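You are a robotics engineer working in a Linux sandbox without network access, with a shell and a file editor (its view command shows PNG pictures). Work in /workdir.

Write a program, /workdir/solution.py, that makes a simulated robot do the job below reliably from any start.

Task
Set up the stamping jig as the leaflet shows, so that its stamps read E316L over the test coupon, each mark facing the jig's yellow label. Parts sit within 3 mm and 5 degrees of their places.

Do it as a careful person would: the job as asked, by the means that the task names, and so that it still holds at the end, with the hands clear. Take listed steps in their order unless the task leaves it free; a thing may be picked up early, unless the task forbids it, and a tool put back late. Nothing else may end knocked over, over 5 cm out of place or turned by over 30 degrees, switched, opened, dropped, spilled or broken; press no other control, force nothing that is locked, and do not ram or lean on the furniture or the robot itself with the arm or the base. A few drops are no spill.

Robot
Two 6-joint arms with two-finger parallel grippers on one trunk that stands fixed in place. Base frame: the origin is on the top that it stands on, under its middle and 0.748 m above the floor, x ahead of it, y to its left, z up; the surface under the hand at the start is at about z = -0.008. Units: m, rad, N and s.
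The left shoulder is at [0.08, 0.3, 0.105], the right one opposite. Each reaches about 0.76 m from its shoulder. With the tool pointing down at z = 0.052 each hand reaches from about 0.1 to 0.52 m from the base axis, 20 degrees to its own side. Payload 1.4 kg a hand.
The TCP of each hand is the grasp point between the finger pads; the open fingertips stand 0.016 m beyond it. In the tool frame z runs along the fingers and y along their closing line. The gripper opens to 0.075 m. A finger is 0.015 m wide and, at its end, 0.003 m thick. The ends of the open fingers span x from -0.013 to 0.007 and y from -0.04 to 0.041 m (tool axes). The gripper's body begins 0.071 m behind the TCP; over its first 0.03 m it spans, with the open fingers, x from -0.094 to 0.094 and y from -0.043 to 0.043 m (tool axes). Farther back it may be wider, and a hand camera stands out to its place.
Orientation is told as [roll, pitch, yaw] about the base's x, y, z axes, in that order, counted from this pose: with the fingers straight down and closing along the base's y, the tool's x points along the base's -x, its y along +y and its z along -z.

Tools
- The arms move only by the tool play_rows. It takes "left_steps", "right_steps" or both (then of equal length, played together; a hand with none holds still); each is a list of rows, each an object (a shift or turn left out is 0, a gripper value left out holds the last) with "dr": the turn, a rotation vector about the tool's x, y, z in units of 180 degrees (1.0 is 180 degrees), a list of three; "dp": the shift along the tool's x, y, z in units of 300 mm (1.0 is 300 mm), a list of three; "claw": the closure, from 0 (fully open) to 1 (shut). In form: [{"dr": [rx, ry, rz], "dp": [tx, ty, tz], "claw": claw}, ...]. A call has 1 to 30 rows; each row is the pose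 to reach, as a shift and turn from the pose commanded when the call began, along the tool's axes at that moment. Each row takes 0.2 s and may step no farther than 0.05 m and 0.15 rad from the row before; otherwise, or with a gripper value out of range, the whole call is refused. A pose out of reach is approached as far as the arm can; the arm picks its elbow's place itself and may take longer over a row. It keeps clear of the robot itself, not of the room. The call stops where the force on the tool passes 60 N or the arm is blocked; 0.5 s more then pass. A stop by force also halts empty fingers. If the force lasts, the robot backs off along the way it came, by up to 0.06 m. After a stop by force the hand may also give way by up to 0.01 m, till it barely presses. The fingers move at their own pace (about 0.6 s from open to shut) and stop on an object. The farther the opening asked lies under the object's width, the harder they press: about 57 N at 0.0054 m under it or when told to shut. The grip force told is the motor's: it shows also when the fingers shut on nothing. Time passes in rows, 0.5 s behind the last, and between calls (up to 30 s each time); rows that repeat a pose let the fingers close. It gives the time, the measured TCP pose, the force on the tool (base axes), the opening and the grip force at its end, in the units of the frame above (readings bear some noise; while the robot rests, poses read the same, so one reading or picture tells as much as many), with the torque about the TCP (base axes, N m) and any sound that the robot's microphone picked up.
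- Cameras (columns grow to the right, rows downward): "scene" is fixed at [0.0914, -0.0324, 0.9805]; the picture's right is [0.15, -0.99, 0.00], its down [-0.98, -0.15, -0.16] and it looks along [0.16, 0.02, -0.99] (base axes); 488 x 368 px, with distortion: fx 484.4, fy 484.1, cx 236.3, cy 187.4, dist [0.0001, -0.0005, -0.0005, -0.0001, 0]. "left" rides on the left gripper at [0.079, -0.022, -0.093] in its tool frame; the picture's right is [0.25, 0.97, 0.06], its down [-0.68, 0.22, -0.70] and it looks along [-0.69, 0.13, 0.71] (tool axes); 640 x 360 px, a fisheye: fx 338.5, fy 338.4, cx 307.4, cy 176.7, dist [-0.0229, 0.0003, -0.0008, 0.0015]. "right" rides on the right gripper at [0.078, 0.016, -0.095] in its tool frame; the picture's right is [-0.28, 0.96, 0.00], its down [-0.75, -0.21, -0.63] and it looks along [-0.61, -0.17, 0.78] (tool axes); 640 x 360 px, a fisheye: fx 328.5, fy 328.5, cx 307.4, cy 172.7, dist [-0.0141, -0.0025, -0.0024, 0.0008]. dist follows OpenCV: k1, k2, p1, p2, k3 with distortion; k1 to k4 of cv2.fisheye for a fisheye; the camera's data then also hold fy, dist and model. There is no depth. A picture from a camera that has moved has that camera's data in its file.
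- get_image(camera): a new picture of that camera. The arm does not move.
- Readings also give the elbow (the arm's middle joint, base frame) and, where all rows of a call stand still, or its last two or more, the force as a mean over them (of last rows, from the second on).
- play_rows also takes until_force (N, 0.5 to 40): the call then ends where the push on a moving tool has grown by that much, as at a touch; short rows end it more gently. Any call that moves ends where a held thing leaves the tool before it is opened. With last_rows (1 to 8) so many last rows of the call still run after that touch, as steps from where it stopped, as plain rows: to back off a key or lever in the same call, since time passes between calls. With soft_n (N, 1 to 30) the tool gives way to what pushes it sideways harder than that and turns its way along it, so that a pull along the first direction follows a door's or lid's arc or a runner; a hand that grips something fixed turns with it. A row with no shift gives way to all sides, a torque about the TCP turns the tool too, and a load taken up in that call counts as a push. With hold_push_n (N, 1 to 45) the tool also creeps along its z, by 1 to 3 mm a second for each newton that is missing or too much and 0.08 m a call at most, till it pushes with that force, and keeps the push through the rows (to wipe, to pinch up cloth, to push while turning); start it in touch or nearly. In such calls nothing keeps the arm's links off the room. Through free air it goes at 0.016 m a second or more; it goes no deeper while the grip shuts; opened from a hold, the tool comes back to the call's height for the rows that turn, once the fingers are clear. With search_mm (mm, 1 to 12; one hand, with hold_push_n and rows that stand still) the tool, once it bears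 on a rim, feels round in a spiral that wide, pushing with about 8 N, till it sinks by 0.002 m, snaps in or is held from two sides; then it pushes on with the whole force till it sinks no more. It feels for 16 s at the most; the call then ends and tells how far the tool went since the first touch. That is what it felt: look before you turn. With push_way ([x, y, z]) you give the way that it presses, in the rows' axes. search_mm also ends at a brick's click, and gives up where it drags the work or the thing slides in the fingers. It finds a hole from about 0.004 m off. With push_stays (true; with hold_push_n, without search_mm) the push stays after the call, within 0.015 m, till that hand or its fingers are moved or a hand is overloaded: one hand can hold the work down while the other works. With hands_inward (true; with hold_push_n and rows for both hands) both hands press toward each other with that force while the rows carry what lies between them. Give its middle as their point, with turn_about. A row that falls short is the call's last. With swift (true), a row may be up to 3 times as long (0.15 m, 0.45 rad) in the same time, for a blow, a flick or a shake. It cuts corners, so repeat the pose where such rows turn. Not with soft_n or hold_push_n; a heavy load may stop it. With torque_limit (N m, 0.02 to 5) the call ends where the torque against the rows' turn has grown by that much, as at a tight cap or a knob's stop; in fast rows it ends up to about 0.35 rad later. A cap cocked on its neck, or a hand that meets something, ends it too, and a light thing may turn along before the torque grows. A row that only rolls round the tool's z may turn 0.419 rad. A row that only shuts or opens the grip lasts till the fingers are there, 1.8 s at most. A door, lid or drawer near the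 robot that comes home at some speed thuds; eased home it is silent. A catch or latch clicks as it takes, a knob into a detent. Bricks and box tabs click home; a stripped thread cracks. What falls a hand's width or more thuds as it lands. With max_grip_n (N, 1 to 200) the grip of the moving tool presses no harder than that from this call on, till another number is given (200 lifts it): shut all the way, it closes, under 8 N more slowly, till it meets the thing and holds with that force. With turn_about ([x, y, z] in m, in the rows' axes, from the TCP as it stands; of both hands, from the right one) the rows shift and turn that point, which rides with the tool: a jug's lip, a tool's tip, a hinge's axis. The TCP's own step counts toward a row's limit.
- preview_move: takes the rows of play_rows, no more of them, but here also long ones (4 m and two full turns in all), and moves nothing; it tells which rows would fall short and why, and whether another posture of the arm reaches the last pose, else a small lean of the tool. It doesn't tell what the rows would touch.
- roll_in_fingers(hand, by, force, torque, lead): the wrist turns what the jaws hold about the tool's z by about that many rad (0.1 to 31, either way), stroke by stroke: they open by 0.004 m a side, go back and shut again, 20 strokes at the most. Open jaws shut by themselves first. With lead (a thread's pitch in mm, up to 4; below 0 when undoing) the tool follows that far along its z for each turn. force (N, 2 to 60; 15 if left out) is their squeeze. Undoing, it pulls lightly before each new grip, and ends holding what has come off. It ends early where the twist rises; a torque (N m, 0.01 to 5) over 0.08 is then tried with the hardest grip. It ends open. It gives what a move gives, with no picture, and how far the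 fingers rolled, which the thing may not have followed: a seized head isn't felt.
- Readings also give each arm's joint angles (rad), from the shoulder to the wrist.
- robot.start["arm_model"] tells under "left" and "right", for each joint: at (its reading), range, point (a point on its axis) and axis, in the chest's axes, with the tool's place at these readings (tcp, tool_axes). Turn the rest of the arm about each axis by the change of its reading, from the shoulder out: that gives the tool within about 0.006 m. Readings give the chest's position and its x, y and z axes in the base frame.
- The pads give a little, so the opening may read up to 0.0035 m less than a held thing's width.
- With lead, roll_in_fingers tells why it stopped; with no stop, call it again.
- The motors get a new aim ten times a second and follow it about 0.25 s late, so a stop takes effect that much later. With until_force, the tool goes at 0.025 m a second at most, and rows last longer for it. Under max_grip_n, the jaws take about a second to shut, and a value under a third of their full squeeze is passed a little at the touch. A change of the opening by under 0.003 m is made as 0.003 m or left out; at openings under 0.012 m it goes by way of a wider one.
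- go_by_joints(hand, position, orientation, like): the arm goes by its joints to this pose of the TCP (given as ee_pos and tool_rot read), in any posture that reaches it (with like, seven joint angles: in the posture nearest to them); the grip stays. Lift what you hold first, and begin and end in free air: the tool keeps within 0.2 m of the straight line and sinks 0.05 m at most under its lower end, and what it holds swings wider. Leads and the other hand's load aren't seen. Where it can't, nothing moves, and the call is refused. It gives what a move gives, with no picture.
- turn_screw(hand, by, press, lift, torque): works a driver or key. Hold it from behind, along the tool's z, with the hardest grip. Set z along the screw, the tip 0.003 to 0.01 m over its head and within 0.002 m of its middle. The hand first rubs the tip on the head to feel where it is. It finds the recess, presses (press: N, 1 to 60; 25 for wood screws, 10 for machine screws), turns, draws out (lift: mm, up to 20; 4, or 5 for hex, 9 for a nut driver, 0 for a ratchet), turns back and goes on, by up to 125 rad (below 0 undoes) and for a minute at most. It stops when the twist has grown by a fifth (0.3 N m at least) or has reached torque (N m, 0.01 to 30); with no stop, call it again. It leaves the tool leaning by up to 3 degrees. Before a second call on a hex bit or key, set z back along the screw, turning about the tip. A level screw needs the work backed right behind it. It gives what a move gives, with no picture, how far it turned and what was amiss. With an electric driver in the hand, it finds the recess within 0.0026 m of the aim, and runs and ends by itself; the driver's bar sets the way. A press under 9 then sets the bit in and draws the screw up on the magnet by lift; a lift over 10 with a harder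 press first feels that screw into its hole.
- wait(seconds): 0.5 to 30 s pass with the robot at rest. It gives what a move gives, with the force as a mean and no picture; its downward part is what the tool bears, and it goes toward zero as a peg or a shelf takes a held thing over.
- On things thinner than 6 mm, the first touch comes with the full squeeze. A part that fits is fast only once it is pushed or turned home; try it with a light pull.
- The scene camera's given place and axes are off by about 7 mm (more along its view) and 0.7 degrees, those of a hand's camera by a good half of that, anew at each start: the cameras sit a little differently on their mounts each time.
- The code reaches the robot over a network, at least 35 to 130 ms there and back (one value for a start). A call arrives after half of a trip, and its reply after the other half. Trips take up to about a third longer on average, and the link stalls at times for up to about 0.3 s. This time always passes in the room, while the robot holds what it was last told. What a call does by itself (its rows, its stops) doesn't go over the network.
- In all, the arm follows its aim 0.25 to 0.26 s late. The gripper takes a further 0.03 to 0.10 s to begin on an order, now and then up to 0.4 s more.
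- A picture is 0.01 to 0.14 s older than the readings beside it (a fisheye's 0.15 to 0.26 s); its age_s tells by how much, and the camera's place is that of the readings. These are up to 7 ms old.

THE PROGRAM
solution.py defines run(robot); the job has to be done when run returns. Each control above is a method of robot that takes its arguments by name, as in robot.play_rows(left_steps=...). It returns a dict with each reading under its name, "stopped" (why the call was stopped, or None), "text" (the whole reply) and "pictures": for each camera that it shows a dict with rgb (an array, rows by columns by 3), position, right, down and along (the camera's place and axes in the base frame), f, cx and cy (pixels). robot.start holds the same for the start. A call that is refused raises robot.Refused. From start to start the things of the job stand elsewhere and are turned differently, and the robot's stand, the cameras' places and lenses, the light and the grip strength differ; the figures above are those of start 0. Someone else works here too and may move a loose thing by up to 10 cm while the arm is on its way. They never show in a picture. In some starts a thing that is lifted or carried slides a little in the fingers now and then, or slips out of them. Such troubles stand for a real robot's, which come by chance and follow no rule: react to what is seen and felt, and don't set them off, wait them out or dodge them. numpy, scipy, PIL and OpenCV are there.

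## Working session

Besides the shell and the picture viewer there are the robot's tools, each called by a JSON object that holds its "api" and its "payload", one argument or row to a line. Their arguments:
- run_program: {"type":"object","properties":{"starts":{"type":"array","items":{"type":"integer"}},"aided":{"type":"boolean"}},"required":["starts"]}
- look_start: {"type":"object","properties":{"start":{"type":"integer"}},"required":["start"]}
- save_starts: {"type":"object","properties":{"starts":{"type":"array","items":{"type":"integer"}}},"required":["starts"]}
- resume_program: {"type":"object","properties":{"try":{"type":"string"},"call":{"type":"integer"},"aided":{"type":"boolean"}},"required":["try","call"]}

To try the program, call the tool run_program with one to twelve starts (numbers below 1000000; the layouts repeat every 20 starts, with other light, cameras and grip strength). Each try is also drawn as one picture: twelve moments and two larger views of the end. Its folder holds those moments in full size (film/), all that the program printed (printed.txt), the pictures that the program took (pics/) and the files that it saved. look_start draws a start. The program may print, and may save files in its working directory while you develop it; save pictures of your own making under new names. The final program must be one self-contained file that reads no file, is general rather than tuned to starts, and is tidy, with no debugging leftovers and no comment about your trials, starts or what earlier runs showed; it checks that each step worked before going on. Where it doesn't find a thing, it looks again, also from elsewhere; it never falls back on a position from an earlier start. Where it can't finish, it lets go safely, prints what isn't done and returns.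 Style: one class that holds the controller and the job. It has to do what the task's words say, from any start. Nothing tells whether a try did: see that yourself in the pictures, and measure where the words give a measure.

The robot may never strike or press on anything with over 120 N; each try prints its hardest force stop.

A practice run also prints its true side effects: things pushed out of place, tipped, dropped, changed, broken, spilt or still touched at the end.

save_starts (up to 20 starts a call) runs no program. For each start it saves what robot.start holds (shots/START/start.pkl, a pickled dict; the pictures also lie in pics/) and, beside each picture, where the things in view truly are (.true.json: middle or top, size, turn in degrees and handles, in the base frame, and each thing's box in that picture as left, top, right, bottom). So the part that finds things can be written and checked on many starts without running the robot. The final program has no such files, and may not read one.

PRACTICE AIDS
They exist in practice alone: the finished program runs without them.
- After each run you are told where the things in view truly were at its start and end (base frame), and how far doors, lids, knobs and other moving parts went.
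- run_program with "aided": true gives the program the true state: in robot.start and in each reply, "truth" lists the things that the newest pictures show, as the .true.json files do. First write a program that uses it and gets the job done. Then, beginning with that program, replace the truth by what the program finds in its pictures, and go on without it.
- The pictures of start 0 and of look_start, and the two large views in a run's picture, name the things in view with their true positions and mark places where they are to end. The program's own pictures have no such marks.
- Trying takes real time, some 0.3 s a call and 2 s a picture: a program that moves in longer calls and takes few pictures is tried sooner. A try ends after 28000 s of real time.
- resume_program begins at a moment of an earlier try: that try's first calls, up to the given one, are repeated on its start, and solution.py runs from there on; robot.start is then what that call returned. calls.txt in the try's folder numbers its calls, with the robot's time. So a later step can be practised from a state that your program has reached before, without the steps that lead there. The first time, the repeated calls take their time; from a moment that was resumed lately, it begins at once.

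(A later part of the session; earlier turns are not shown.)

```bash
cd /workdir && ls && wc -l src/* && cat build.sh && cat src/a_geom.py src/b_shapes.py
```

```text
build.sh
bundle.py
devwrap.py
ed.py
errfit.py
explib.py
feas.py
fing.py
fing2.py
fitall.py
kin.py
kinpart.py
lg.sh
lib.py
models0.py
mon.py
mont.py
ov.py
pics
runs
shots
showfit.py
solution.py
src
start0
t1.py
t10.py
t11.py
t12.py
t13.py
t14.py
t15.py
t16.py
t2.py
t3.py
t4.py
t5.py
t6.py
t7.py
t8.py
t9.py
tab.py
tfind.py
tmount.py
tmp
tplan.py
tr.py
vis.py
x_drop.py
x_piv.py
x_slip.py
  115 src/a_geom.py
  174 src/b_shapes.py
  168 src/c_fit.py
  129 src/d_find.py
  105 src/e_marks.py
  118 src/f_arm.py
 1032 src/g_job.py
 1841 total
#!/bin/sh
# build.sh [final | extra.py]
cd /workdir; cat src/*.py > solution.py; [ "$1" = final ] || cat devwrap.py $1 >> solution.py; python3 -c "import solution"
"""Sets up the stamping jig: coupon into the pocket, guide bar onto the pins, stamps E316L.

The parts are found by colour, then measured by fitting their edges in the hand cameras'
pictures. The same fits calibrate the arms, whose readings are off by some degrees.
Lengths are in millimetres, angles in radians, poses are 4 x 4 matrices.
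"""
import contextlib
import functools
import itertools
import math
from types import SimpleNamespace as Record

import cv2
import numpy as np
from scipy import ndimage
from scipy.optimize import least_squares, linear_sum_assignment
from scipy.spatial import ConvexHull
from scipy.spatial.transform import Rotation

DEG = math.pi / 180
QUARTER = math.pi / 2
HANDS = ("left", "right")
UP = np.array([0.0, 0.0, 1.0])


# ---------------------------------------------------------------- geometry

def frame(place=(0, 0, 0), axes=None):
    pose = np.eye(4)
    pose[:3, 3] = place
    if axes is not None:
        pose[:3, :3] = axes
    return pose


def turn(vector):
    return cv2.Rodrigues(np.asarray(vector, float))[0]


def level(place, yaw=0.0):
    return frame(place, turn([0, 0, yaw]))


def yaw_of(pose):
    return math.atan2(pose[1, 0], pose[0, 0])


def twist(step):
    """The pose for a shift and a rotation vector, given as six numbers."""
    return frame(step[:3], turn(step[3:]))


def untwist(pose):
    vector = Rotation.from_matrix(pose[..., :3, :3]).as_rotvec()
    return np.concatenate([pose[..., :3, 3], vector], -1)


def inv(pose):
    return np.linalg.inv(pose)


def apply(pose, points):
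    return np.asarray(points, float) @ pose[:3, :3].T + pose[:3, 3]


def about(point, vector):
    """A turn about an axis through the point."""
    return frame(point, turn(vector)) @ frame(-np.asarray(point, float))


def lifted(pose, height):
    return frame(UP * height) @ pose


def sized(pose, scale):
    """The pose with its shift scaled."""
    return pose * frame([scale] * 3, np.ones((3, 3)))


def norm(vectors):
    return np.linalg.norm(vectors, axis=-1)


def is_near(pose, other, distance, degrees):
    step = untwist(inv(pose) @ other)
    return norm(step[:3]) < distance and norm(step[3:]) < degrees * DEG


def project(picture, points):
    """Pixels of points that are given in the camera's frame."""
    x, y, z = points[..., 0], points[..., 1], points[..., 2]
    k = picture.get("dist", np.zeros(5))
    if picture.get("model") == "fisheye":
        radius = np.hypot(x, y) + 1e-9
        angle = np.arctan2(radius, z)
        gain = angle * np.polyval([k[3], k[2], k[1], k[0], 1], angle ** 2) / radius
        u, v = x * gain, y * gain
    else:
        x, y = x / np.maximum(z, 1), y / np.maximum(z, 1)
        square = x * x + y * y
        gain = np.polyval([k[4], k[1], k[0], 1], square)
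        u = x * gain + 2 * k[2] * x * y + k[3] * (square + 2 * x * x)
        v = y * gain + 2 * k[3] * x * y + k[2] * (square + 2 * y * y)
    return np.stack([picture["f"] * u + picture["cx"],
                     picture.get("fy", picture["f"]) * v + picture["cy"]], -1)


def told_pose(metres, axes):
    return frame(np.array(metres) * 1000, Rotation.from_matrix(np.array(axes).T).as_matrix())


def told_camera(picture):
    return told_pose(picture["position"], [picture[key] for key in ("right", "down", "along")])


# ---------------------------------------------------------------- shapes
# A shape has edges, upright round pins and rims (the outline of a plain face), all cut into short
# pieces, and convex solids that hide what is behind them. Its twins are poses that look alike.
# Its greys are points of bare steel, its warms are points on the label or the wood around.
# The parts are given at nominal size; their common scale is measured.

JIG_TOP, PAD_TOP, PIN_TOP, PIN_X = 28.0, 38.0, 65.0, 67.0
COUPON_SIZE = (110.0, 30.0, 10.0)
BAR_SIZE = (158.0, 30.0, 20.0)
STAMP_SIZE = (12.0, 12.0, 80.0)
SHANK = 36.2
BLOCK_TOP, SLOT_FLOOR = 30.0, 4.0
SLOTS = [(45.0 * (i - 1.5), y) for y in (-35.0, 35.0) for i in range(4)]
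HOLES = [(20.0 * (i - 2), 0.0) for i in range(5)]
HALF_TURN = level((0, 0, 0), math.pi)
END_OVER_END = about(UP * STAMP_SIZE / 2, (math.pi, 0, 0))


def loop(points):
    return [(points[i - 1], points[i]) for i in range(len(points))]


def rectangle(x0, x1, y0, y1, z):
    return loop([(x0, y0, z), (x1, y0, z), (x1, y1, z), (x0, y1, z)])


def square(x, y, z, half):
    return rectangle(x - half, x + half, y - half, y + half, z)


def circle(x, y, z, radius, sides=8):
    radius /= math.cos(math.pi / sides)
    angles = (np.arange(sides) + 0.5) * 2 * math.pi / sides
    return loop([(x + radius * math.cos(a), y + radius * math.sin(a), z) for a in angles])


def box_edges(low, high):
    (x0, y0, z0), (x1, y1, z1) = low, high
    posts = [((x, y, z0), (x, y, z1)) for x in (x0, x1) for y in (y0, y1)]
    return rectangle(x0, x1, y0, y1, z0) + rectangle(x0, x1, y0, y1, z1) + posts


def corners(low, high):
    return np.array(list(itertools.product(*zip(low, high))), float)


def solid(points):
    """The six faces of a convex solid, each as outward normal and offset."""
    faces = ConvexHull(points).equations
    return faces[np.unique(faces.round(4), axis=0, return_index=True)[1]]


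def pieces(edges, length=7.0):
    cut = [np.zeros((0, 2, 3))]
    for a, b in np.array(edges, float).reshape(-1, 2, 3):
        points = np.linspace(a, b, max(1, round(norm(b - a) / length)) + 1)
        cut.append(np.stack([points[:-1], points[1:]], 1))
    return np.concatenate(cut)


def shape(edges, boxes, pins=(), rims=(), twins=(), greys=(), warms=(), length=7.0):
    return Record(edges=pieces(edges, length), pins=pieces(pins), rims=pieces(rims, length),
                  solids=np.array([solid(corners(*box)) for box in boxes]).reshape(-1, 6, 4),
                  twins=twins, greys=np.reshape(greys, (-1, 3)), warms=np.reshape(warms, (-1, 3)))


def outline(form):
    return np.concatenate([form.edges, form.pins, form.rims])[:, 0]


def placed(form, pose=np.eye(4), scale=1.0):
    return Record(edges=apply(pose, form.edges * scale), pins=apply(pose, form.pins * scale),
                  rims=apply(pose, form.rims * scale),
                  solids=form.solids * [1, 1, 1, scale] @ inv(pose))


def joined(forms):
    return Record(**{key: np.concatenate([getattr(form, key) for form in forms])
                     for key in ("edges", "pins", "rims", "solids")})


def jig_shape():
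    """Origin under the middle, x along the pins, the yellow label toward -y."""
    boxes = [((-79.0, -39.7, 4.0), (79.0, 39.7, JIG_TOP))]
    for end in (-1, 1):
        boxes.append(((end * 56.0, -23.7, JIG_TOP), (end * 80.1, 23.7, 37.8)))
        boxes += [((end * 43.9, side * 16.1, JIG_TOP), (end * 56.0, side * 23.7, 37.6))
                  for side in (-1, 1)]
    edges = [edge for box in boxes for edge in box_edges(*box)]
    edges += rectangle(-35.3, 35.3, -37.8, -24.2, JIG_TOP)
    edges += loop([(x, -39.7, z) for x, z in ((-60.5, 4.4), (60.5, 4.4), (60.5, 23), (-60.5, 23))])
    for x in (-PIN_X, PIN_X):
        edges += circle(x, 0, 64.8, 2.6, 6)
        boxes.append(((x - 2.6, -2.6, PAD_TOP), (x + 2.6, 2.6, 64.0)))
    return shape(edges, boxes, [((x, 0, 39), (x, 0, 62)) for x in (-PIN_X, PIN_X)],
                 twins=[HALF_TURN], greys=[(x, 31, JIG_TOP) for x in range(-32, 33, 4)],
                 warms=[(x, -31, JIG_TOP) for x in range(-32, 33, 4)])


def bar_shape():
    low, high = (-78.7, -14.85, 0.3), (78.7, 14.85, 20.0)
    edges = box_edges(low, high) + circle(-PIN_X, 0, 19.4, 3.7) + circle(PIN_X, 0, 19.4, 3.7)
    edges += [edge for x, y in HOLES for edge in square(x, y, 19.45, 6.2)]
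    return shape(edges, [(low, (*high[:2], 19.3))], twins=[frame((x, 0, 0)) for x in (-20, 20)])


def block_shape():
    box = (-95.0, -65.0, 1.3), (95.0, 65.0, BLOCK_TOP)
    slots = [edge for x, y in SLOTS for edge in square(x, y, BLOCK_TOP, 7.5)]
    return shape(box_edges(*box) + slots, [box],
                 twins=[frame((x, y, 0)) for x, y in ((-45, 0), (45, 0), (0, -70), (0, 70))])


def coupon_shape():
    box = (-54.9, -14.9, 0.2), (54.9, 14.9, 9.9)
    return shape([], [box], rims=rectangle(-54.9, 54.9, -14.9, 14.9, 9.9), length=4.0,
                 greys=[(x, 0, 10) for x in range(-48, 49, 8)],
                 warms=[(x, y, -3) for x in range(-48, 49, 8) for y in (-25, 25)])


def stamp_shape():
    """Origin under the foot; the side with the mark faces -y."""
    box = (-5.87, -5.87, 0.0), (5.87, 5.87, 79.7)
    return shape(box_edges(*box) + square(0, 0, SHANK, 5.87), [box], length=4.0)


JIG, BAR, BLOCK = jig_shape(), bar_shape(), block_shape()
COUPON, STAMP = coupon_shape(), stamp_shape()


def finger_outline(opening, eye):
    """The fingers' edges that stand out against the background, in the tool's frame."""
    points = np.array([(6.53, -0.06, 13.78), (6.53, 2.7, 13.78), (6.62, 7.45, -13.15),
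                       (6.61, 19.52, -42), (7.21, 2.56, -42), (-6.89, -0.06, 12.53),
                       (-53.04, 2.56, -40)]) + [0, opening / 2, 0]
    edges = []
    for side in (-1, 1):
        tip, outer, knee, shoulder, root, back, heel = points * [1, side, 1]
        edges += [(tip, outer), (outer, knee), (knee, shoulder)]
        sees_pad = side * eye[1] < opening / 2 + 3.5
        edges += [(tip, back), (back, heel)] if sees_pad else [(tip, root)]
    return shape(edges, [], length=2.5)


def hand_corners(opening):
    """The corners of the wrist with its camera, the gripper's body and the fingers."""
    def section(z, outer, side):
        inner = 0.047 * (13.8 - z)
        return [(x, side * (opening / 2 + y), z)
                for x in (6.6, -6.0 - 0.875 * (13.8 - z)) for y in (inner, outer)]

    parts = [corners((-94, -45, -130), (105, 45, -68)), corners((-94, -66, -80), (9, 66, -58))]
    for side in (-1, 1):
        parts.append(section(13.8, 2.7, side) + section(-13.2, 7.5, side))
        parts.append(section(-13.2, 7.5, side) + section(-62.0, 28.0, side))
    return np.array(parts)


@functools.lru_cache
def hand_solids(opening, margin):
    """The same as solids in the tool's frame, grown by the margin."""
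    return np.array([solid(part) for part in hand_corners(opening)]) - [0, 0, 0, margin]


def hidden(points, eye, solids):
    """For each point, whether a solid lies between it and the eye."""
    outside = np.einsum("pk,sfk->psf", points, solids[..., :3]) + solids[..., 3] + 0.15
    rate = solids[..., :3] @ eye + solids[..., 3] + 0.15 - outside
    crossing = -outside / np.where(abs(rate) < 1e-9, 1e-9, rate)
    enter = np.where(rate < 0, crossing, 0).max(2, initial=0)
    leave = np.where(rate >= 0, crossing, 1).min(2, initial=1)
    return (enter < leave).any(1)
```

```bash
cd /workdir && cat src/c_fit.py src/d_find.py
```

```text
# ---------------------------------------------------------------- fitting shapes to pictures

CHANCE = 0.22       # the score that a shape gets from clutter alone
WIDEST_REACH = 36   # pixels


def make_view(picture, camera):
    """A picture with its camera's pose, its brightness and two colour differences."""
    rgb = cv2.GaussianBlur(picture["rgb"].astype(np.float32), (0, 0), 0.7)
    mix = np.array([[1 / 3, 1 / 3, 1 / 3], [1, -1, 0], [0.5, 0.5, -1]], np.float32)
    return Record(picture=picture, camera=camera, rgb=rgb, tones=rgb @ mix.T, slopes=None,
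                  hand=None, screens=np.zeros((0, 6, 4)))


def sample(image, pixels, how=cv2.INTER_LINEAR):
    rows = pixels.reshape(-1, pixels.shape[-2], 2).astype(np.float32)
    values = cv2.remap(image, rows, None, how, borderMode=cv2.BORDER_REPLICATE)
    return values.reshape(pixels.shape[:-1] + image.shape[2:])


def in_picture(picture, pixels, margin=3):
    height, width = picture["rgb"].shape[:2]
    return ((pixels > margin) & (pixels < [width - 1 - margin, height - 1 - margin])).all(-1)


def colours_at(view, points, screens):
    """The colours at those of the points, given in the camera's frame, that can be seen."""
    pixels = project(view.picture, points)
    keep = in_picture(view.picture, pixels) & ~hidden(points, np.zeros(3), screens)
    columns, rows = pixels[keep].round().astype(int).T
    return view.rgb[rows, columns]


def visible_edges(view, form, seen, screens):
    """The pieces that the camera can see: middles, pixels, pixel spans and which are rims.

    seen is the shape's pose in the camera's frame, screens are other solids in that frame.
    """
    eye = inv(seen)[:3, 3]
    across = np.cross(UP, eye - form.pins)
    across *= 3.75 / norm(across)[..., None]
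    edges = np.concatenate([form.rims, form.edges, form.pins + across, form.pins - across])
    middles = edges.mean(1)
    ends = project(view.picture, apply(seen, edges))
    pixels, spans = project(view.picture, apply(seen, middles)), ends[:, 1] - ends[:, 0]
    keep = in_picture(view.picture, pixels) & (norm(spans) > 1.5)
    keep[keep] = ~hidden(middles[keep], eye, np.concatenate([form.solids, screens @ seen]))
    return middles[keep], pixels[keep], spans[keep], np.flatnonzero(keep) < len(form.rims)


def edges_nearby(view, pixels, spans, rims, reach):
    """Across each piece: the normal, and offsets and strengths of the four clearest edges."""
    normals = spans[:, ::-1] * [-1, 1] / norm(spans)[:, None]
    steps = np.arange(-reach - 1 - 24 * rims.any(), reach + 1.01, 0.5)
    grid = (pixels[:, None, None] + normals[:, None, None] * steps[:, None]
            + spans[:, None, None] * np.linspace(-0.3, 0.3, 5)[:, None, None])
    tones = sample(view.tones, grid, cv2.INTER_CUBIC).mean(1)
    slope = norm(tones[:, 2:] - tones[:, :-2]) * 140 / (tones[:, 1:-1, 0] + 40)
    before, here, after, steps = slope[:, :-2], slope[:, 1:-1], slope[:, 2:], steps[2:-2]
    peaks = np.where((here > before) & (here >= after) & (here > 2), here, 0)
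    on_face = rims[:, None] & (steps > -reach - 2 * norm(spans)[:, None])
    farther_in = np.pad(np.maximum.accumulate(peaks * on_face, 1), ((0, 0), (5, 0)))[:, :-5]
    strengths = (steps > -reach - 0.1) * peaks / (peaks + 6) / (1 + (farther_in / 10) ** 4)
    offsets = steps + 0.25 * (before - after) / np.minimum(before - 2 * here + after, -1e-6)
    best = np.argsort(-strengths, 1)[:, :4]
    return normals, np.take_along_axis(offsets, best, 1), np.take_along_axis(strengths, best, 1)


def spread(place, angle, pivot=(0, 0, 0), axes=None):
    """How firmly a pose is known: the information matrix for these deviations (mm, degrees)."""
    axes = np.eye(3) if axes is None else axes
    change = np.zeros((6, 6))
    change[:3, :3] = change[3:, 3:] = axes.T
    change[:3, 3:] = axes.T @ np.cross(np.eye(3), np.asarray(pivot, float)).T
    change /= np.r_[np.ones(3) * place, np.ones(3) * angle * DEG][:, None]
    return change.T @ change


def fit_edges(view, form, seen, expected, prior, screens, reaches=(10, 6, 4, 3)):
    """Refines a pose in the camera's frame so that the shape's edges lie on the picture's."""
    nudges = np.array([0.01] * 3 + [1e-4] * 3)
    for reach in reaches:
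        middles, start, spans, rims = visible_edges(view, form, seen, screens)
        if len(middles) < 10:
            return None
        normals, offsets, strengths = edges_nearby(view, start, spans, rims, reach)
        moved = np.stack([middles] + [apply(twist(step), middles) for step in np.diag(nudges)])
        for width in np.geomspace(0.6 * reach, max(0.7, reach / 6), 4):
            across = ((project(view.picture, apply(seen, moved)) - start) * normals).sum(-1)
            slopes = (across[1:] - across[0]).T / nudges
            misses = offsets - across[0][:, None]
            weights = strengths / (1 + (misses / width) ** 2) ** 2
            chosen = np.arange(len(middles)), weights.argmax(1)
            weights, misses = weights[chosen], misses[chosen]
            firmness = slopes.T @ (slopes * weights[:, None]) / width ** 2
            pull = slopes.T @ (weights * misses) / width ** 2
            pull -= prior @ untwist(inv(expected) @ seen)
            seen = seen @ twist(np.linalg.solve(firmness + prior, pull))
    away = untwist(inv(expected) @ seen)
    support = weights.sum() - 0.25 * away @ prior @ away
    return Record(seen=seen, pose=view.camera @ seen, firmness=firmness,
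                  score=support / (len(weights) + 8), merit=support - CHANCE * len(weights))


def best_of(fits):
    return max(filter(None, fits), key=lambda fit: fit.merit, default=None)


def slope_maps(view):
    """For eight directions, how clearly an edge of that direction passes near each pixel."""
    if view.slopes is None:
        right, down = cv2.Sobel(view.tones, -1, 1, 0) / 8, cv2.Sobel(view.tones, -1, 0, 1) / 8
        gain = 140 / (view.tones[..., 0] + 40)
        sizes = [norm(down * math.cos(a) - right * math.sin(a)) * gain
                 for a in np.arange(8) * math.pi / 8]
        view.slopes = []
        for i in range(8):
            power = np.maximum(0, sizes[i] - 1.5 * sizes[i - 4]) ** 2
            clear = cv2.dilate(power / (power + 36), np.ones((3, 3)))
            clear = cv2.GaussianBlur(clear, (0, 0), 1.5)
            view.slopes.append(np.pad(clear, WIDEST_REACH, constant_values=0.2))
    return view.slopes


def likely_shifts(view, form, seen, screens, reach):
    """Scored poses that shift the shape's picture, by up to reach pixels, onto edges."""
    middles, pixels, spans, _ = visible_edges(view, form, seen, screens)
    if len(middles) == 0:
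        return []
    ways = np.round(np.arctan2(spans[:, 1], spans[:, 0]) / math.pi * 8).astype(int) % 8
    votes = np.zeros((2 * reach + 1, 2 * reach + 1), np.float32)
    for way, clear in enumerate(slope_maps(view)):
        for x, y in pixels[ways == way].round().astype(int) + WIDEST_REACH - reach:
            votes += clear[y:y + 2 * reach + 1, x:x + 2 * reach + 1]
    rows, columns = np.nonzero(votes == cv2.dilate(votes, np.ones((7, 7))))
    middle = apply(seen, middles.mean(0))
    turned = project(view.picture, middle + 1e-4 * np.cross(np.eye(3), middle))
    to_turn = np.linalg.pinv((turned - project(view.picture, middle)).T / 1e-4)
    return [(votes[rows[i], columns[i]] / (len(pixels) + 8),
             frame(axes=turn(to_turn @ [columns[i] - reach, rows[i] - reach])) @ seen)
            for i in np.argsort(-votes[rows, columns])[:3]]


def match(view, form, pose, prior, screens, reach=12, variants=(np.zeros(6),), tries=3):
    """The best fit of a shape near a pose in the room, or None if too little is in view."""
    expected = inv(view.camera) @ pose
    starts = [start for step in variants
              for start in likely_shifts(view, form, expected @ twist(step), screens, reach)]
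    starts = [expected] + [seen for _, seen in sorted(starts, key=lambda s: -s[0])[:tries]]
    return best_of(fit_edges(view, form, seen, expected, prior, screens) for seen in starts)


def fit_mount(picture, opening, mount):
    """Fits the fingers' outline to find the camera's pose in the tool's frame."""
    dark = np.minimum(picture["rgb"].max(2), 130)
    view = make_view({**picture, "rgb": np.dstack([dark] * 3)}, mount)
    fingers = finger_outline(opening, mount[:3, 3])
    variants = [np.r_[mount[:3, :3] @ step, 0, 0, 0]
                for step in itertools.product((-5, 0, 5), (-5, 0, 5), (-10, -5, 0, 5, 10))]
    prior = spread((3.5, 3.5, 6), 0.3, mount[:3, 3], mount[:3, :3])
    rough = match(view, fingers, np.eye(4), prior, view.screens, 10, variants, tries=8)
    if rough is None:
        return None
    fingers = finger_outline(opening, inv(rough.seen)[:3, 3])
    return fit_edges(make_view(picture, mount), fingers, rough.seen, inv(mount), prior,
                     view.screens, reaches=(4, 3, 2))


# ---------------------------------------------------------------- finding things by colour

CELL = 2.5
BENCH = np.stack(np.meshgrid(np.arange(20, 620, CELL), np.arange(-540, 560, CELL),
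                             indexing="ij"), -1)


def from_above(view, height):
    """The picture laid on a level plane: logarithms of its colours, and where it is known."""
    points = apply(inv(view.camera), np.dstack([BENCH, np.full(BENCH.shape[:2], height)]))
    pixels = project(view.picture, points)
    known = in_picture(view.picture, pixels)
    if view.hand:
        known &= norm(points) < 3.3 * (view.camera[2, 3] - height)
        known[known] = ~hidden(points[known], np.zeros(3), view.screens)
    rgb = cv2.GaussianBlur(view.rgb, (0, 0), 1.0) if view.hand else view.rgb
    return np.log(sample(rgb, pixels) + 10), known.astype(np.float32)


def best_places(known, score, symmetry, height, count=4):
    """The level poses at which score(probe) peaks, best first.

    probe(map, points) gives the map's mean and deviation at these points of the thing,
    for every place of the thing at once, and NaN where too few of them are in view.
    """
    rows, columns = np.nonzero(known)
    if len(rows) == 0:
        return []
    window = np.s_[rows.min():rows.max() + 1, columns.min():columns.max() + 1]
    (height_n, width_n), rim = known[window].shape, 48
    best, yaws = np.zeros((2, height_n, width_n), np.float32)
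    padded = {}

    def probe(values, points):
        if id(values) not in padded:
            powers = np.stack([known[window] * values[window] ** n for n in range(3)])
            padded[id(values)] = np.pad(powers, ((0, 0), (rim, rim), (rim, rim)))
        cells = (np.array(points) @ turn([0, 0, yaw])[:2, :2].T / CELL).round().astype(int) + rim
        n, total, squares = sum(padded[id(values)][:, i:i + height_n, j:j + width_n]
                                for i, j in cells)
        n = np.where(n >= 0.5 * len(points), n, np.nan)
        return total / n, np.sqrt(np.maximum(squares / n - (total / n) ** 2, 0))

    for yaw in np.arange(0, 360 / symmetry, 6) * DEG:
        scores = np.nan_to_num(score(probe))
        yaws[scores > best] = yaw
        best = np.maximum(best, scores)
    rows, columns = np.nonzero((best == cv2.dilate(best, np.ones((15, 15)))) & (best > 0))
    order = np.argsort(-best[rows, columns])[:count]
    return [Record(score=best[i, j], pose=level([*BENCH[window][i, j], height], yaws[i, j]))
            for i, j in zip(rows[order], columns[order])]


def grid(xs, ys):
    return list(itertools.product(xs, ys))


def spot_jig(view, foot, scale):
    """A grey slab on the wooden top, with a yellow label along one side."""
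    logs, known = from_above(view, foot + JIG_TOP * scale)
    warm = np.clip(logs[..., 0] - logs[..., 2], -0.3, 0.7)
    yellow = np.clip(logs[..., :2].min(-1) - logs[..., 2], -0.3, 0.6)
    label = np.array(grid((-26, -13, 0, 13, 26), (-31,))) * scale
    slab = np.array(grid((-64, -48, 48, 64), (-29,)) + grid((-30, -10, 10, 30), (-18,))
                    + grid((-64, -32, 0, 32, 64), (29,))) * scale
    around = np.array(grid((-60, -20, 20, 60), (-62, 62)) + grid((-102, 102), (-20, 20))) * scale

    def score(probe):
        on_label, on_slab = probe(yellow, label), probe(yellow, slab)
        inside, outside = probe(warm, slab), probe(warm, around)
        marked = on_label[0] - on_slab[0] - on_label[1] - 2 * on_slab[1]
        apart = outside[0] - inside[0] - 2 * inside[1]
        return np.maximum(marked, 0) * np.sqrt(np.maximum(apart, 0))

    return best_places(known, score, 1, foot)


def spot_coupon(view, foot, scale):
    """A plain grey strip with warmer colours all round."""
    logs, known = from_above(view, foot + COUPON_SIZE[2] * scale)
    warm = np.clip(logs[..., 0] - logs[..., 2], -0.2, 0.7)
    strip = np.array(grid((-40, -20, 0, 20, 40), (-6, 6))) * scale
    sides = [np.array(grid((-44, -22, 0, 22, 44), (y,))) * scale for y in (-27, 27)]
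    ends = np.array(grid((-70, 70), (-8, 0, 8))) * scale

    def score(probe):
        inside = probe(warm, strip)
        around = [probe(warm, points) for points in sides + [ends]]
        lowest = np.min([mean - 0.5 * deviation for mean, deviation in around], 0)
        return lowest - inside[0] - 2 * inside[1]

    return best_places(known, score, 2, foot)


def spot_bar(view, foot, scale):
    """A row of five dark holes in an orange strip."""
    logs, known = from_above(view, foot + BAR_SIZE[2] * scale)
    bright, warm = logs[..., 0], np.clip(logs[..., 0] - logs[..., 2], 0, 0.8)
    holes = np.array(HOLES) * scale
    webs = np.array(grid((-53, -30, -10, 10, 30, 53), (0,))) * scale
    rims = np.array(grid((-40, -20, 0, 20, 40), (-10.5, 10.5))) * scale

    def score(probe):
        dark, web, rim = (probe(bright, points) for points in (holes, webs, rims))
        deep = np.minimum(web[0] - 0.4 * web[1], rim[0] - 0.4 * rim[1]) - dark[0] - 0.6 * dark[1]
        return np.maximum(deep, 0) * probe(warm, rims)[0] ** 2

    return best_places(known, score, 2, foot)


def spot_block(view, foot, scale):
    """Two rows of four posts whose colours differ from the wood around them."""
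    logs, known = from_above(view, foot + 66 * scale)
    hues = logs[..., :2] - logs[..., 1:]
    hues[known == 0] = np.median(hues[known > 0], 0) if known.any() else 0
    coded = np.clip(hues * 80 + 128, 0, 255).astype(np.uint8)
    wood = (np.dstack([cv2.medianBlur(coded[..., i].copy(), 25) for i in range(2)]) - 128.0) / 80
    odd = (np.tanh(norm(hues - wood) / 0.4) ** 2).astype(np.float32)
    posts = cv2.blur(cv2.dilate(odd * (wood.sum(-1) > 0.12), np.ones((4, 4))), (4, 4), anchor=(1, 1))
    slots = np.array(SLOTS) * scale
    between = np.array(grid((-45, 0, 45), (-35, 0, 35)) + grid((-67, -22, 22, 67), (0,))) * scale

    def score(probe):
        on_posts = probe(posts, slots)
        return on_posts[0] - 0.5 * on_posts[1] - 0.8 * probe(odd, between)[0]

    return best_places(known, score, 2, foot)
```

```bash
cd /workdir && cat src/e_marks.py src/f_arm.py && cat devwrap.py x_slip.py
```

```text
# ---------------------------------------------------------------- reading the stamps

TEXT = "E316L"
STEEL = (205, 208, 215)
# For each mark: the stamp's paint, light (1) or dark (-1) ink, and the pen's way on the top face.
MARKS = {
    "E": ((175, 70, 65), 1, [(3, 4), (-2.7, 4), (-2.7, 0), (2.5, 0), (-2.7, 0), (-2.7, -4),
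                             (3.2, -4)]),
    "3": ((70, 110, 175), 1, [(-2.4, 2.7), (-1.2, 4), (1.2, 4), (2.3, 2.3), (1.5, 0.7), (-0.3, 0.1),
                              (1.7, -0.5), (2.5, -2.2), (1.4, -4), (-1.3, -4), (-2.5, -2.6)]),
    "1": ((185, 165, 50), -1, [(-2.3, 2.5), (0.4, 4.1), (0.4, -4.1), (-2.4, -4.1), (2.7, -4.1)]),
    "6": ((75, 135, 80), 1, [(2.2, 3), (1.1, 4.1), (-1.1, 3.8), (-2.4, 1.3), (-2.4, -2), (-1.1, -4),
                             (1.3, -4), (2.5, -1.8), (1.6, 0.4), (-0.4, 0.6), (-2.3, -0.8)]),
    "L": ((215, 215, 210), -1, [(-2.4, 4), (-2.4, -4), (2.9, -4)]),
    "7": ((220, 130, 65), -1, [(-2.6, 4.1), (2.6, 4.1), (0.4, 0.4), (-0.5, -2), (-0.7, -4)]),
    "8": ((190, 125, 145), -1, [(0, 0.1), (-2.2, 1.5), (-1.8, 3.6), (0, 4.2), (1.8, 3.6), (2.2, 1.5),
                                (0, 0.1), (-2.4, -1.2), (-2, -3.5), (0, -4.2), (2, -3.5),
                                (2.4, -1.2), (0, 0.1)]),
    "0": ((105, 70, 135), 1, [(0, 4.2), (1.7, 3.3), (2.4, 0), (1.7, -3.3), (0, -4.2), (-1.7, -3.3),
                              (-2.4, 0), (-1.7, 3.3), (0, 4.2)]),
}


def draw_mark(ink, stroke):
    """A mark as seen from above, three pixels to the millimetre."""
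    canvas = np.zeros((124, 124), np.float32)
    cv2.polylines(canvas, [np.int32(np.array(stroke) * [12, -12] + 62)], False, ink, 19)
    return cv2.resize(cv2.GaussianBlur(canvas, (0, 0), 5), (31, 31), interpolation=cv2.INTER_AREA)


def tint(rgb):
    logs = np.log(np.asarray(rgb, float) + 10)
    return logs - logs.mean(-1, keepdims=True)


def top_face(view, seen, scale):
    """A stamp's top as seen from above, three pixels to the millimetre."""
    x, y = np.meshgrid(np.arange(-19, 20) / 3, np.arange(19, -20, -1) / 3)
    top = np.dstack([x, y, np.full(x.shape, STAMP_SIZE[2] - 0.3)]) * scale
    return sample(view.picture["rgb"], project(view.picture, apply(seen, top)), cv2.INTER_CUBIC)


def is_blank(view, seen, scale):
    """True if what was taken for a stamp's top bears no ink, so that it is its foot."""
    dark, light = np.percentile(top_face(view, seen, scale)[7:-7, 7:-7].mean(2), (5, 90))
    return dark > 0.75 * light


def read_mark(view, seen, scale):
    """How well a stamp's top matches each mark (rows) in each quarter turn (columns)."""
    face = top_face(view, seen, scale)
    grey, inner = face.mean(2, dtype=np.float32), face[5:-5, 5:-5].reshape(-1, 3)
    scores = []
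    for paint, ink, stroke in MARKS.values():
        painted = inner[np.argsort(ink * inner.mean(1))[:len(inner) // 3]]
        off_colour = norm(tint(np.median(painted, 0)) - tint(paint))
        mark = draw_mark(ink, stroke)
        scores.append([cv2.matchTemplate(grey, np.rot90(mark, quarter).copy(),
                                         cv2.TM_CCOEFF_NORMED).max() - 0.3 * off_colour
                       for quarter in range(4)])
    return np.array(scores)


def likeness(view, paint):
    """How clearly each pixel belongs to a narrow streak of this paint."""
    bright = view.rgb.max(2) / np.median(view.rgb.max(2)) * 200 / max(paint)
    alike = np.minimum(bright / 0.9, 1) / (1 + (norm(tint(view.rgb) - tint(paint)) / 0.3) ** 3)
    around = cv2.medianBlur((alike * 255).astype(np.uint8), 71) / 255
    return np.clip((alike - around) / (1.1 - around), 0.01, 1).astype(np.float32)


def spot_stamp(views, screens, paint, place, scale):
    """Poses of a fallen stamp near a place on the table: a painted head on a steel shank."""
    points = np.moveaxis(np.mgrid[-140:141:4, -140:141:4, 2:130:4], 0, -1) + place
    votes = np.ones(points.shape[:3] + (2,))
    for view, solids in zip(views, screens):
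        alike = np.dstack([likeness(view, STEEL), likeness(view, paint)])
        for layer, seen in zip(votes, apply(inv(view.camera), points)):
            pixels = project(view.picture, seen)
            known = in_picture(view.picture, pixels)
            known[known] = ~hidden(seen[known], np.zeros(3), solids)
            layer *= np.where(known[..., None], sample(alike, pixels), 0.2) ** (1 / len(views))
    steel, painted = votes[..., 0], votes[..., 1]
    thick = ndimage.gaussian_filter(painted, 1)
    cells = np.argwhere(thick >= np.quantile(thick, 0.995))[:2000]
    poses = np.array([level((0, 0, 0), yaw) @ frame(axes=turn([0, lean, 0]))
                      for lean in np.arange(0, 181, 10) * DEG
                      for yaw in np.linspace(0, 2 * math.pi, 2 + int(48 * math.sin(lean)))[1:]])

    def along(values, heights):
        offsets = poses[:, :3, 2] * np.reshape(heights, (-1, 1, 1, 1)) * scale / 4
        return ndimage.map_coordinates(values, (cells[:, None] + offsets).T, order=1).T.mean(0)

    head = along(painted, (-18, -9, 0, 9, 18))
    shank = along(steel, (-54, -45, -35, -26)) + 0.2 * abs(poses[:, 2, 2])   # upright, it mirrors
    scores = 0.7 * np.minimum(head, shank) + 0.15 * (head + shank)
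    found = []
    for _ in range(6):
        i, j = np.unravel_index(scores.argmax(), scores.shape)
        pose = frame(points[tuple(cells[i])]) @ poses[j] @ frame(UP * -58 * scale)
        found.append(Record(score=scores[i, j], pose=pose))
        scores[norm(cells - cells[i]) < 6] = 0
    return found


# ---------------------------------------------------------------- the arms
# Six joints move: base, shoulder, elbow, wrist pitch, wrist yaw and roll.

JOINTS = [0, 1, 3, 4, 5, 6]
WIDE_OPEN = 75.0
SQUARE_POSTURE = np.array([0, 0, QUARTER, QUARTER, QUARTER, 0])
FRICTION = np.array([4.5, 8.0, 7.0, 5.0, 7.0, 6.0]) / 1000   # how far a joint trails its aim
SCATTER = np.array([2.0, 2.5, 2.0, 1.5, 1.5, 2.0]) / 1000    # by how much it misses a small step
BACKLASH = np.array([0.2, 0.05, 0.03, 0.02, 0.04, 0.1]) * DEG
LINK_LOADS = np.array([30.6, 18.5, 13.7]) / 1000             # N m for each mm that a link leans
GIVE = np.array([0.07, 0.22, 0.4]) * DEG                     # unmeasured bend for each N m


def link_moves(screws, turns):
    """How each link moves when the joints turn by so much; the turns may be stacked."""
    moves = [np.eye(4)]
    for screw, angle in zip(screws, np.moveaxis(turns, -1, 0)[..., None, None]):
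        moves.append(moves[-1] @ (np.eye(4) + np.sin(angle) * screw
                                  + (1 - np.cos(angle)) * screw @ screw))
    return np.array(moves[1:])


def make_arm(start, hand):
    """An arm's model, restated for the posture in which its links are square to each other."""
    model = start["arm_model"][hand]
    at, limits, points, axes = (np.array(model[key])[JOINTS]
                                for key in ("at", "range", "point", "axis"))
    points, axes = points * 1000, axes / norm(axes)[:, None]
    screws = np.zeros((6, 4, 4))
    screws[:, :3, :3] = np.cross(np.eye(3), axes[:, None])
    screws[:, :3, 3] = np.cross(points, axes)
    moves = told_pose(start["chest position"], start["chest axes"]) @ link_moves(
        screws, SQUARE_POSTURE - at)
    limits[2, 0] = max(limits[2, 0], 0.6)   # never stretch the elbow right out
    return Record(hand=hand, limits=limits, screws=moves @ screws @ inv(moves),
                  points=np.array([apply(*pair) for pair in zip(moves, points)]),
                  signs=np.sign(np.einsum("jab,jb->j", moves[:, :3, :3], axes)),
                  home=moves[-1] @ told_pose(model["tcp"], model["tool_axes"]),
                  angles=at, aim=at, aim_known=False, offsets=np.zeros(6), slack=np.zeros(6),
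                  friction=FRICTION, lead=np.zeros(6), droop=np.zeros(6), parked=False,
                  lens=start["pictures"][hand], mount=None, opening=WIDE_OPEN, load=None)


def read_tool(arm, angles):
    """The tool's pose as the robot reckons it from these angles."""
    return link_moves(arm.screws, np.asarray(angles) - SQUARE_POSTURE)[-1] @ arm.home


def sag(arm, angles):
    pitches = np.cumsum((angles - SQUARE_POSTURE)[..., 1:4], -1)
    spans = np.diff(arm.points[[1, 2, 3, 5]], axis=0)
    leans = spans[:, 0] * np.cos(pitches) + spans[:, 2] * np.sin(pitches)
    return (leans * LINK_LOADS) @ np.tril(np.ones((3, 3))) * GIVE @ np.eye(6)[1:4]


def true_tool(arm, angles):
    return read_tool(arm, angles + arm.offsets + sag(arm, angles))


def angles_for(arm, tool):
    """The readings at which the tool truly has this pose; past the limits if out of reach."""
    base, shoulder, elbow, wrist, yaw_point, roll_point = arm.points
    crossing = np.r_[roll_point[:2], yaw_point[2]]
    move = tool @ inv(arm.home)
    target = apply(move, crossing) - base
    bearing = math.atan2(target[1], target[0])
    rest = turn([0, 0, -bearing]) @ move[:3, :3]
    pitch, yaw = math.atan2(rest[0, 2], rest[2, 2]), -math.asin(np.clip(rest[1, 2], -1, 1))
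    reach = (turn([0, 0, -bearing]) @ target + base - shoulder
             + turn([0, pitch, 0]) @ (wrist - crossing))[::2]
    upper, fore = norm((elbow - shoulder)[::2]), norm((wrist - elbow)[::2])
    bend = math.acos(np.clip((reach @ reach - upper ** 2 - fore ** 2) / (2 * upper * fore), -1, 1))
    lift = math.atan2(*reach) - math.atan2(fore * math.sin(bend), upper + fore * math.cos(bend))
    bend -= math.atan2(*(wrist - elbow)[::2])
    turns = [bearing, lift, bend, pitch - lift - bend, yaw, math.atan2(rest[1, 0], rest[1, 1])]
    angles = SQUARE_POSTURE + arm.signs * turns - arm.offsets
    return angles - sag(arm, angles - sag(arm, angles))


def leeway(arm, angles):
    """How far the nearest joint is from its limit."""
    return np.minimum(angles - arm.limits[:, 0], arm.limits[:, 1] - angles).min()


def calibrate(arms, sightings, table, scale):
    """Sets the arms' joint offsets from sightings of level things; gives table height and scale.

    Sightings with the same key show one thing at one place.
    """
    keys = list(dict.fromkeys(s.key for s in sightings))
    latest = {s.key: [*s.pose[:2, 3], yaw_of(s.pose)] for s in sightings}
    arm_noise = inv(spread(0.6, 0.2))
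    groups = []
    for number, arm in enumerate(arms):
        rows = [(s.angles + sag(arm, s.angles), keys.index(s.key), s.seen,
                 np.linalg.cholesky(inv(inv(s.firmness) + arm_noise)))
                for s in sightings if s.arm is arm]
        if rows:
            groups.append((number, arm, *map(np.array, zip(*rows))))

    def misfits(values):
        offsets, (height, size), places = values[:12].reshape(2, 6), values[12:14], values[14:]
        poses = np.array([level((x, y, height), yaw) for x, y, yaw in places.reshape(-1, 3)])
        parts = [offsets / (np.array([1.5, 1.5, 2, 2, 2, 4.5]) * DEG), height / 8, (size - 1) / 0.05]
        for number, arm, angles, which, seen, weights in groups:
            cameras = read_tool(arm, angles + offsets[number]) @ arm.mount
            errors = untwist(inv(cameras @ sized(seen, size)) @ poses[which])
            errors = np.einsum("na,nab->nb", errors, weights)
            parts.append(errors / (1 + norm(errors)[:, None] ** 2 / 16) ** 0.25)
        return np.concatenate([np.ravel(part) for part in parts])

    start = np.concatenate([arm.offsets for arm in arms] + [[table, scale]] + list(latest.values()))
    values = least_squares(misfits, start, x_scale="jac", ftol=1e-4, max_nfev=25).x
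    for arm, offsets in zip(arms, values[:12].reshape(2, 6)):
        arm.offsets = offsets
    return values[12], values[13]




# ======== practice logging (not part of the final program)
import pickle as _pk, time as _tm, traceback as _tb, builtins as _b
np.set_printoptions(suppress=True, linewidth=220, precision=1)
MAXCALLS=750
class _Dev(StampingJigJob):
    def __init__(s, robot):
        s.f=open('log.txt','w'); s.n=0; s.depth=0; s.fits=[]; s.nv=None; s.t0=_tm.process_time(); s.truth={}; s.scores=[]; s.quiet=False; s.states={}; s.plays=[]
        outer=s
        class P:
            start=robot.start; Refused=robot.Refused
            def __getattr__(p,k):
                def call(**kw):
                    if outer.n>=MAXCALLS: raise SystemExit('call cap')
                    try: r=_hook(outer,robot,k,kw)
                    except robot.Refused as e: outer.log('!!REFUSED',k,e); raise
                    outer.n+=1
                    if r.get('stopped') or 'as far as' in r['text']: outer.log('!!STOP',k,(r['stopped'] or r['text'][r['text'].find('chest axes'):][60:400]).replace('\n',' | ')[:200])
                    for l in r['text'].split('\n'):
                        if 'sound' in l or 'heard' in l: outer.log('!!SOUND',l)
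                    for t in r.get('truth') or []: outer.truth[t['name']]=t
                    if 'clock' in r: outer.last=r
                    return r
                return call
        super().__init__(P())
    def log(s,*a): _b.print(f'{s.n:4d}'+' '*(1+s.depth),*a,file=s.f,flush=True)
    def take_picture(s,c):
        p=super().take_picture(c); s.nv=f'{s.n:03d}_{c}'; p['id']=s.nv; return p
    def take_view(s,arm):
        v=super().take_view(arm); s.states[s.n]=dict(camera=v.camera,screens=v.screens,hand=v.hand,table=s.table,scale=s.scale,truth=dict(s.truth),
            things=[(t.name,s.root(t).found,s.pose(t) if s.root(t).pose is not None else None,t.socket and t.socket.name,t.seat,t.mark) for t in s.things]); return v
    def fit(s,view,things,pose,prior,least=TRACKED,**k):
        f=super().fit(view,things,pose,prior,-9,**k)
        s.scores.append(round(float(f.score),2) if f else None)
        if f: s.fits.append((view.picture['id'],things[0].name,[(t.name,s.pose_in(things[0],t)) for t in things],s.scale,f.seen,f.score,inv(view.camera)@pose,s.screens(view,things).astype('f4'),view.camera))
        if k.get('tries')==6: s.log('other hand',f and (round(float(f.score),2),s.d(pose,f.pose),np.percentile(top_face(view,f.seen,s.scale)[7:-7,7:-7].mean(2),(5,90))))
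        return f if f and f.score>least else None
    def d(s,a,b):
        e=untwist(inv(a)@b); return np.r_[e[:3],e[3:]/DEG]
    def see_loose(s,view,thing,*a,**k):
        b=thing.pose; s.scores=[]; s.quiet=True
        try: super().see_loose(view,thing,*a,**k)
        finally: s.quiet=False; s.log('see' if thing.found else '!!see',thing.name,s.scores[0],s.scores[1:] and max(x or 0 for x in s.scores[1:]) or '',s.d(b,thing.pose))
    def see_seated(s,view,thing,maybe_high=False):
        s.scores=[]; r=super().see_seated(view,thing,maybe_high)
        if 'from' not in thing.name: s.log('seat' if r else '?seat',thing.name,*s.scores,s.d(thing.socket.seat,thing.seat),'CHECK' if maybe_high else '')
        return r
    def see_load(s,view,arm,**k):
        p=arm.load; b=p.held; s.scores=[]; r=super().see_load(view,arm,**k); s.log('load' if r else '?load',s.scores,s.d(np.eye(4),p.held@inv(b)),'foot',(p.held-b)[:3,3],'open',round(arm.opening,1)); return r
    def recognise(s,view,thing,**k):
        if s.quiet: return super().recognise(view,thing,**k)
        s.scores=[]; f=super().recognise(view,thing,**k); s.log('recognise',thing.name,s.scores,f and s.d(np.eye(4),f.pose)); return f
    def settle(s,arm,goal,carried,tol):
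        n=s.n; b=s.d(goal,s.tool(arm)@carried); r=super().settle(arm,goal,carried,tol); s.log('settle',r,s.n-n,b,'->',s.d(goal,s.tool(arm)@carried),'droop',(arm.droop*1000).round(),(arm.friction*1000).round()); return r
    def insert(s,part,socket): s.sock=socket; return super().insert(part,socket)
    def lower(s,arm,h):
        if h==20: return super().lower(arm,h)
        p=arm.load; g=s.seat_pose(s.sock); b=s.d(g,s.pose(p)); super().lower(arm,h); e=s.d(g,s.pose(p))
        s.log('LOWER','in' if e[2]<.4*s.sock.depth else 'BLOCKED',p.name,b,'->',e,'F',s.last[arm.hand+'_contact_force'][2])
    def turn_in_row(s,st):
        s.quiet=True
        try: return super().turn_in_row(st)
        finally: s.quiet=False
    def fit_fallen(s,views,st,pose,dev):
        f=super().fit_fallen(views,st,pose,dev)
        if len(views)==1: s.log('fallen',dev[0],round(float(f.merit),2),s.d(pose,f.pose))
        return f
    cands=[]
    def recognise_stamp(s,views,st,place):
        f=super().recognise_stamp(views,st,place)
        s.log('RECOGNISED',st.name,place,round(float(f.colours),2),round(float(f.merit),2),apply(f.pose,UP*40*s.scale),f.pose[:3,2]*10,f.pose[2,1].round(2)); return f
    def plan_rescue(s,st):
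        m=super().plan_rescue(st); s.quiet or s.log('rescue',m and (m.arm.hand,round(float(m.cost),1),m.grasp[2])); return m
    def plan_meeting(s,*a):
        m=super().plan_meeting(*a); s.log('meeting',m and (round(float(m.merit),2),m.grasp[2],m.pose[:3,3])); return m
    def plan(s,part,**a):
        t=_tm.process_time(); m=super().plan(part,**a)
        if not s.quiet: s.log('plan',part.name,m and (m.arm.hand,round(float(m.cost),1),m.socket.name,int(m.quarter),'tilt',round(math.asin(m.grasp[2,0])/DEG),'k',round(yaw_of(m.grasp@DOWN)/QUARTER)),round(_tm.process_time()-t,1))
        return m
    def survey(s,arm,*a):
        r=super().survey(arm,*a); s.log('calib',round(s.table,1),round(s.scale,3),arm.offsets/DEG); return r
    def finish_log(s):
        for t in s.stamps:
            if t.mark is not None: e=t.evidence/max(t.evidence.max(),1e-9); s.log(t.name,t.socket and t.socket.name,(e[t.mark]*100).round(),round(np.delete(e,t.mark,0).max(),2))
        s.log('cpu',round(_tm.process_time()-s.t0)); _pk.dump(s.fits,open('fits.pkl','wb')); _pk.dump(s.states,open('states.pkl','wb'))
def _wrap(name):
    def m(s,*a,**k):
        s.log(name.upper(),*[x.name for x in a if hasattr(x,'name')]); s.depth+=1
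        try: return getattr(StampingJigJob,name)(s,*a,**k)
        finally: s.depth-=1
    if hasattr(StampingJigJob,name): setattr(_Dev,name,m)
for _n in('pick','put','locate','check_seat','put_back','find_stamp','hand_over','take_over','inspect'): _wrap(_n)
def _main(j): j.run()
def _hook(j,robot,k,kw): return getattr(robot,k)(**kw)
def run(robot):
    global print
    j=_Dev(robot)
    def print(*a): j.log('!!PRINT',*a)
    try: _main(j)
    except Exception as e: j.log(_tb.format_exc()); _b.print('CRASH',repr(e))
    finally: j.finish_log()
MAXCALLS=520
_done=set(); _rng=None; SLIPS=('stamp',)
def _hook(j,robot,k,kw):
    global _rng
    for arm in getattr(j,'arms',[]):
        rows=kw.get(arm.hand+'_steps')
        if rows and arm.load and arm.load.name not in _done and any(s in arm.load.name for s in SLIPS) and len(rows)>12 and j.pose(arm.load)[2,3]>arm.load.pose[2,3]+15:
            _rng=_rng or np.random.default_rng(int(j.jig.pose[0,3]*100)); _done.add(arm.load.name)
            n=int(_rng.integers(7,len(rows))); rows=rows[:n]; rows=rows+[{**rows[-1],'claw':.6}]*3+[{**rows[-1],'claw':1}]*3
            j.log('!!FORCED SLIP',arm.load.name,n); return {**robot.play_rows(**{arm.hand+'_steps':rows}),'stopped':'left the tool'}
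    return getattr(robot,k)(**kw)
def _main(j):
    j.prepare(); j.locate(j.bar)
    for st in sorted([s for s in j.stamps if s.goal],key=lambda s:'L1E63'.index(s.name[-1]))[:4]:
        m=j.plan(st,to_rest=True); j.attempt(j.pick,st,m.arm,m.grasp)
        j.attempt(j.look_at,m.arm,j.top_of(j.jig),0)
        for _ in range(9):
            if st.socket and st.evidence.any(): break
            j.attempt(j.advance,st)
        j.log('RESULT',st.name,st.socket and st.socket.name)
        if st.arm: j.attempt(j.put_back,st.arm)
    j.finish()
```

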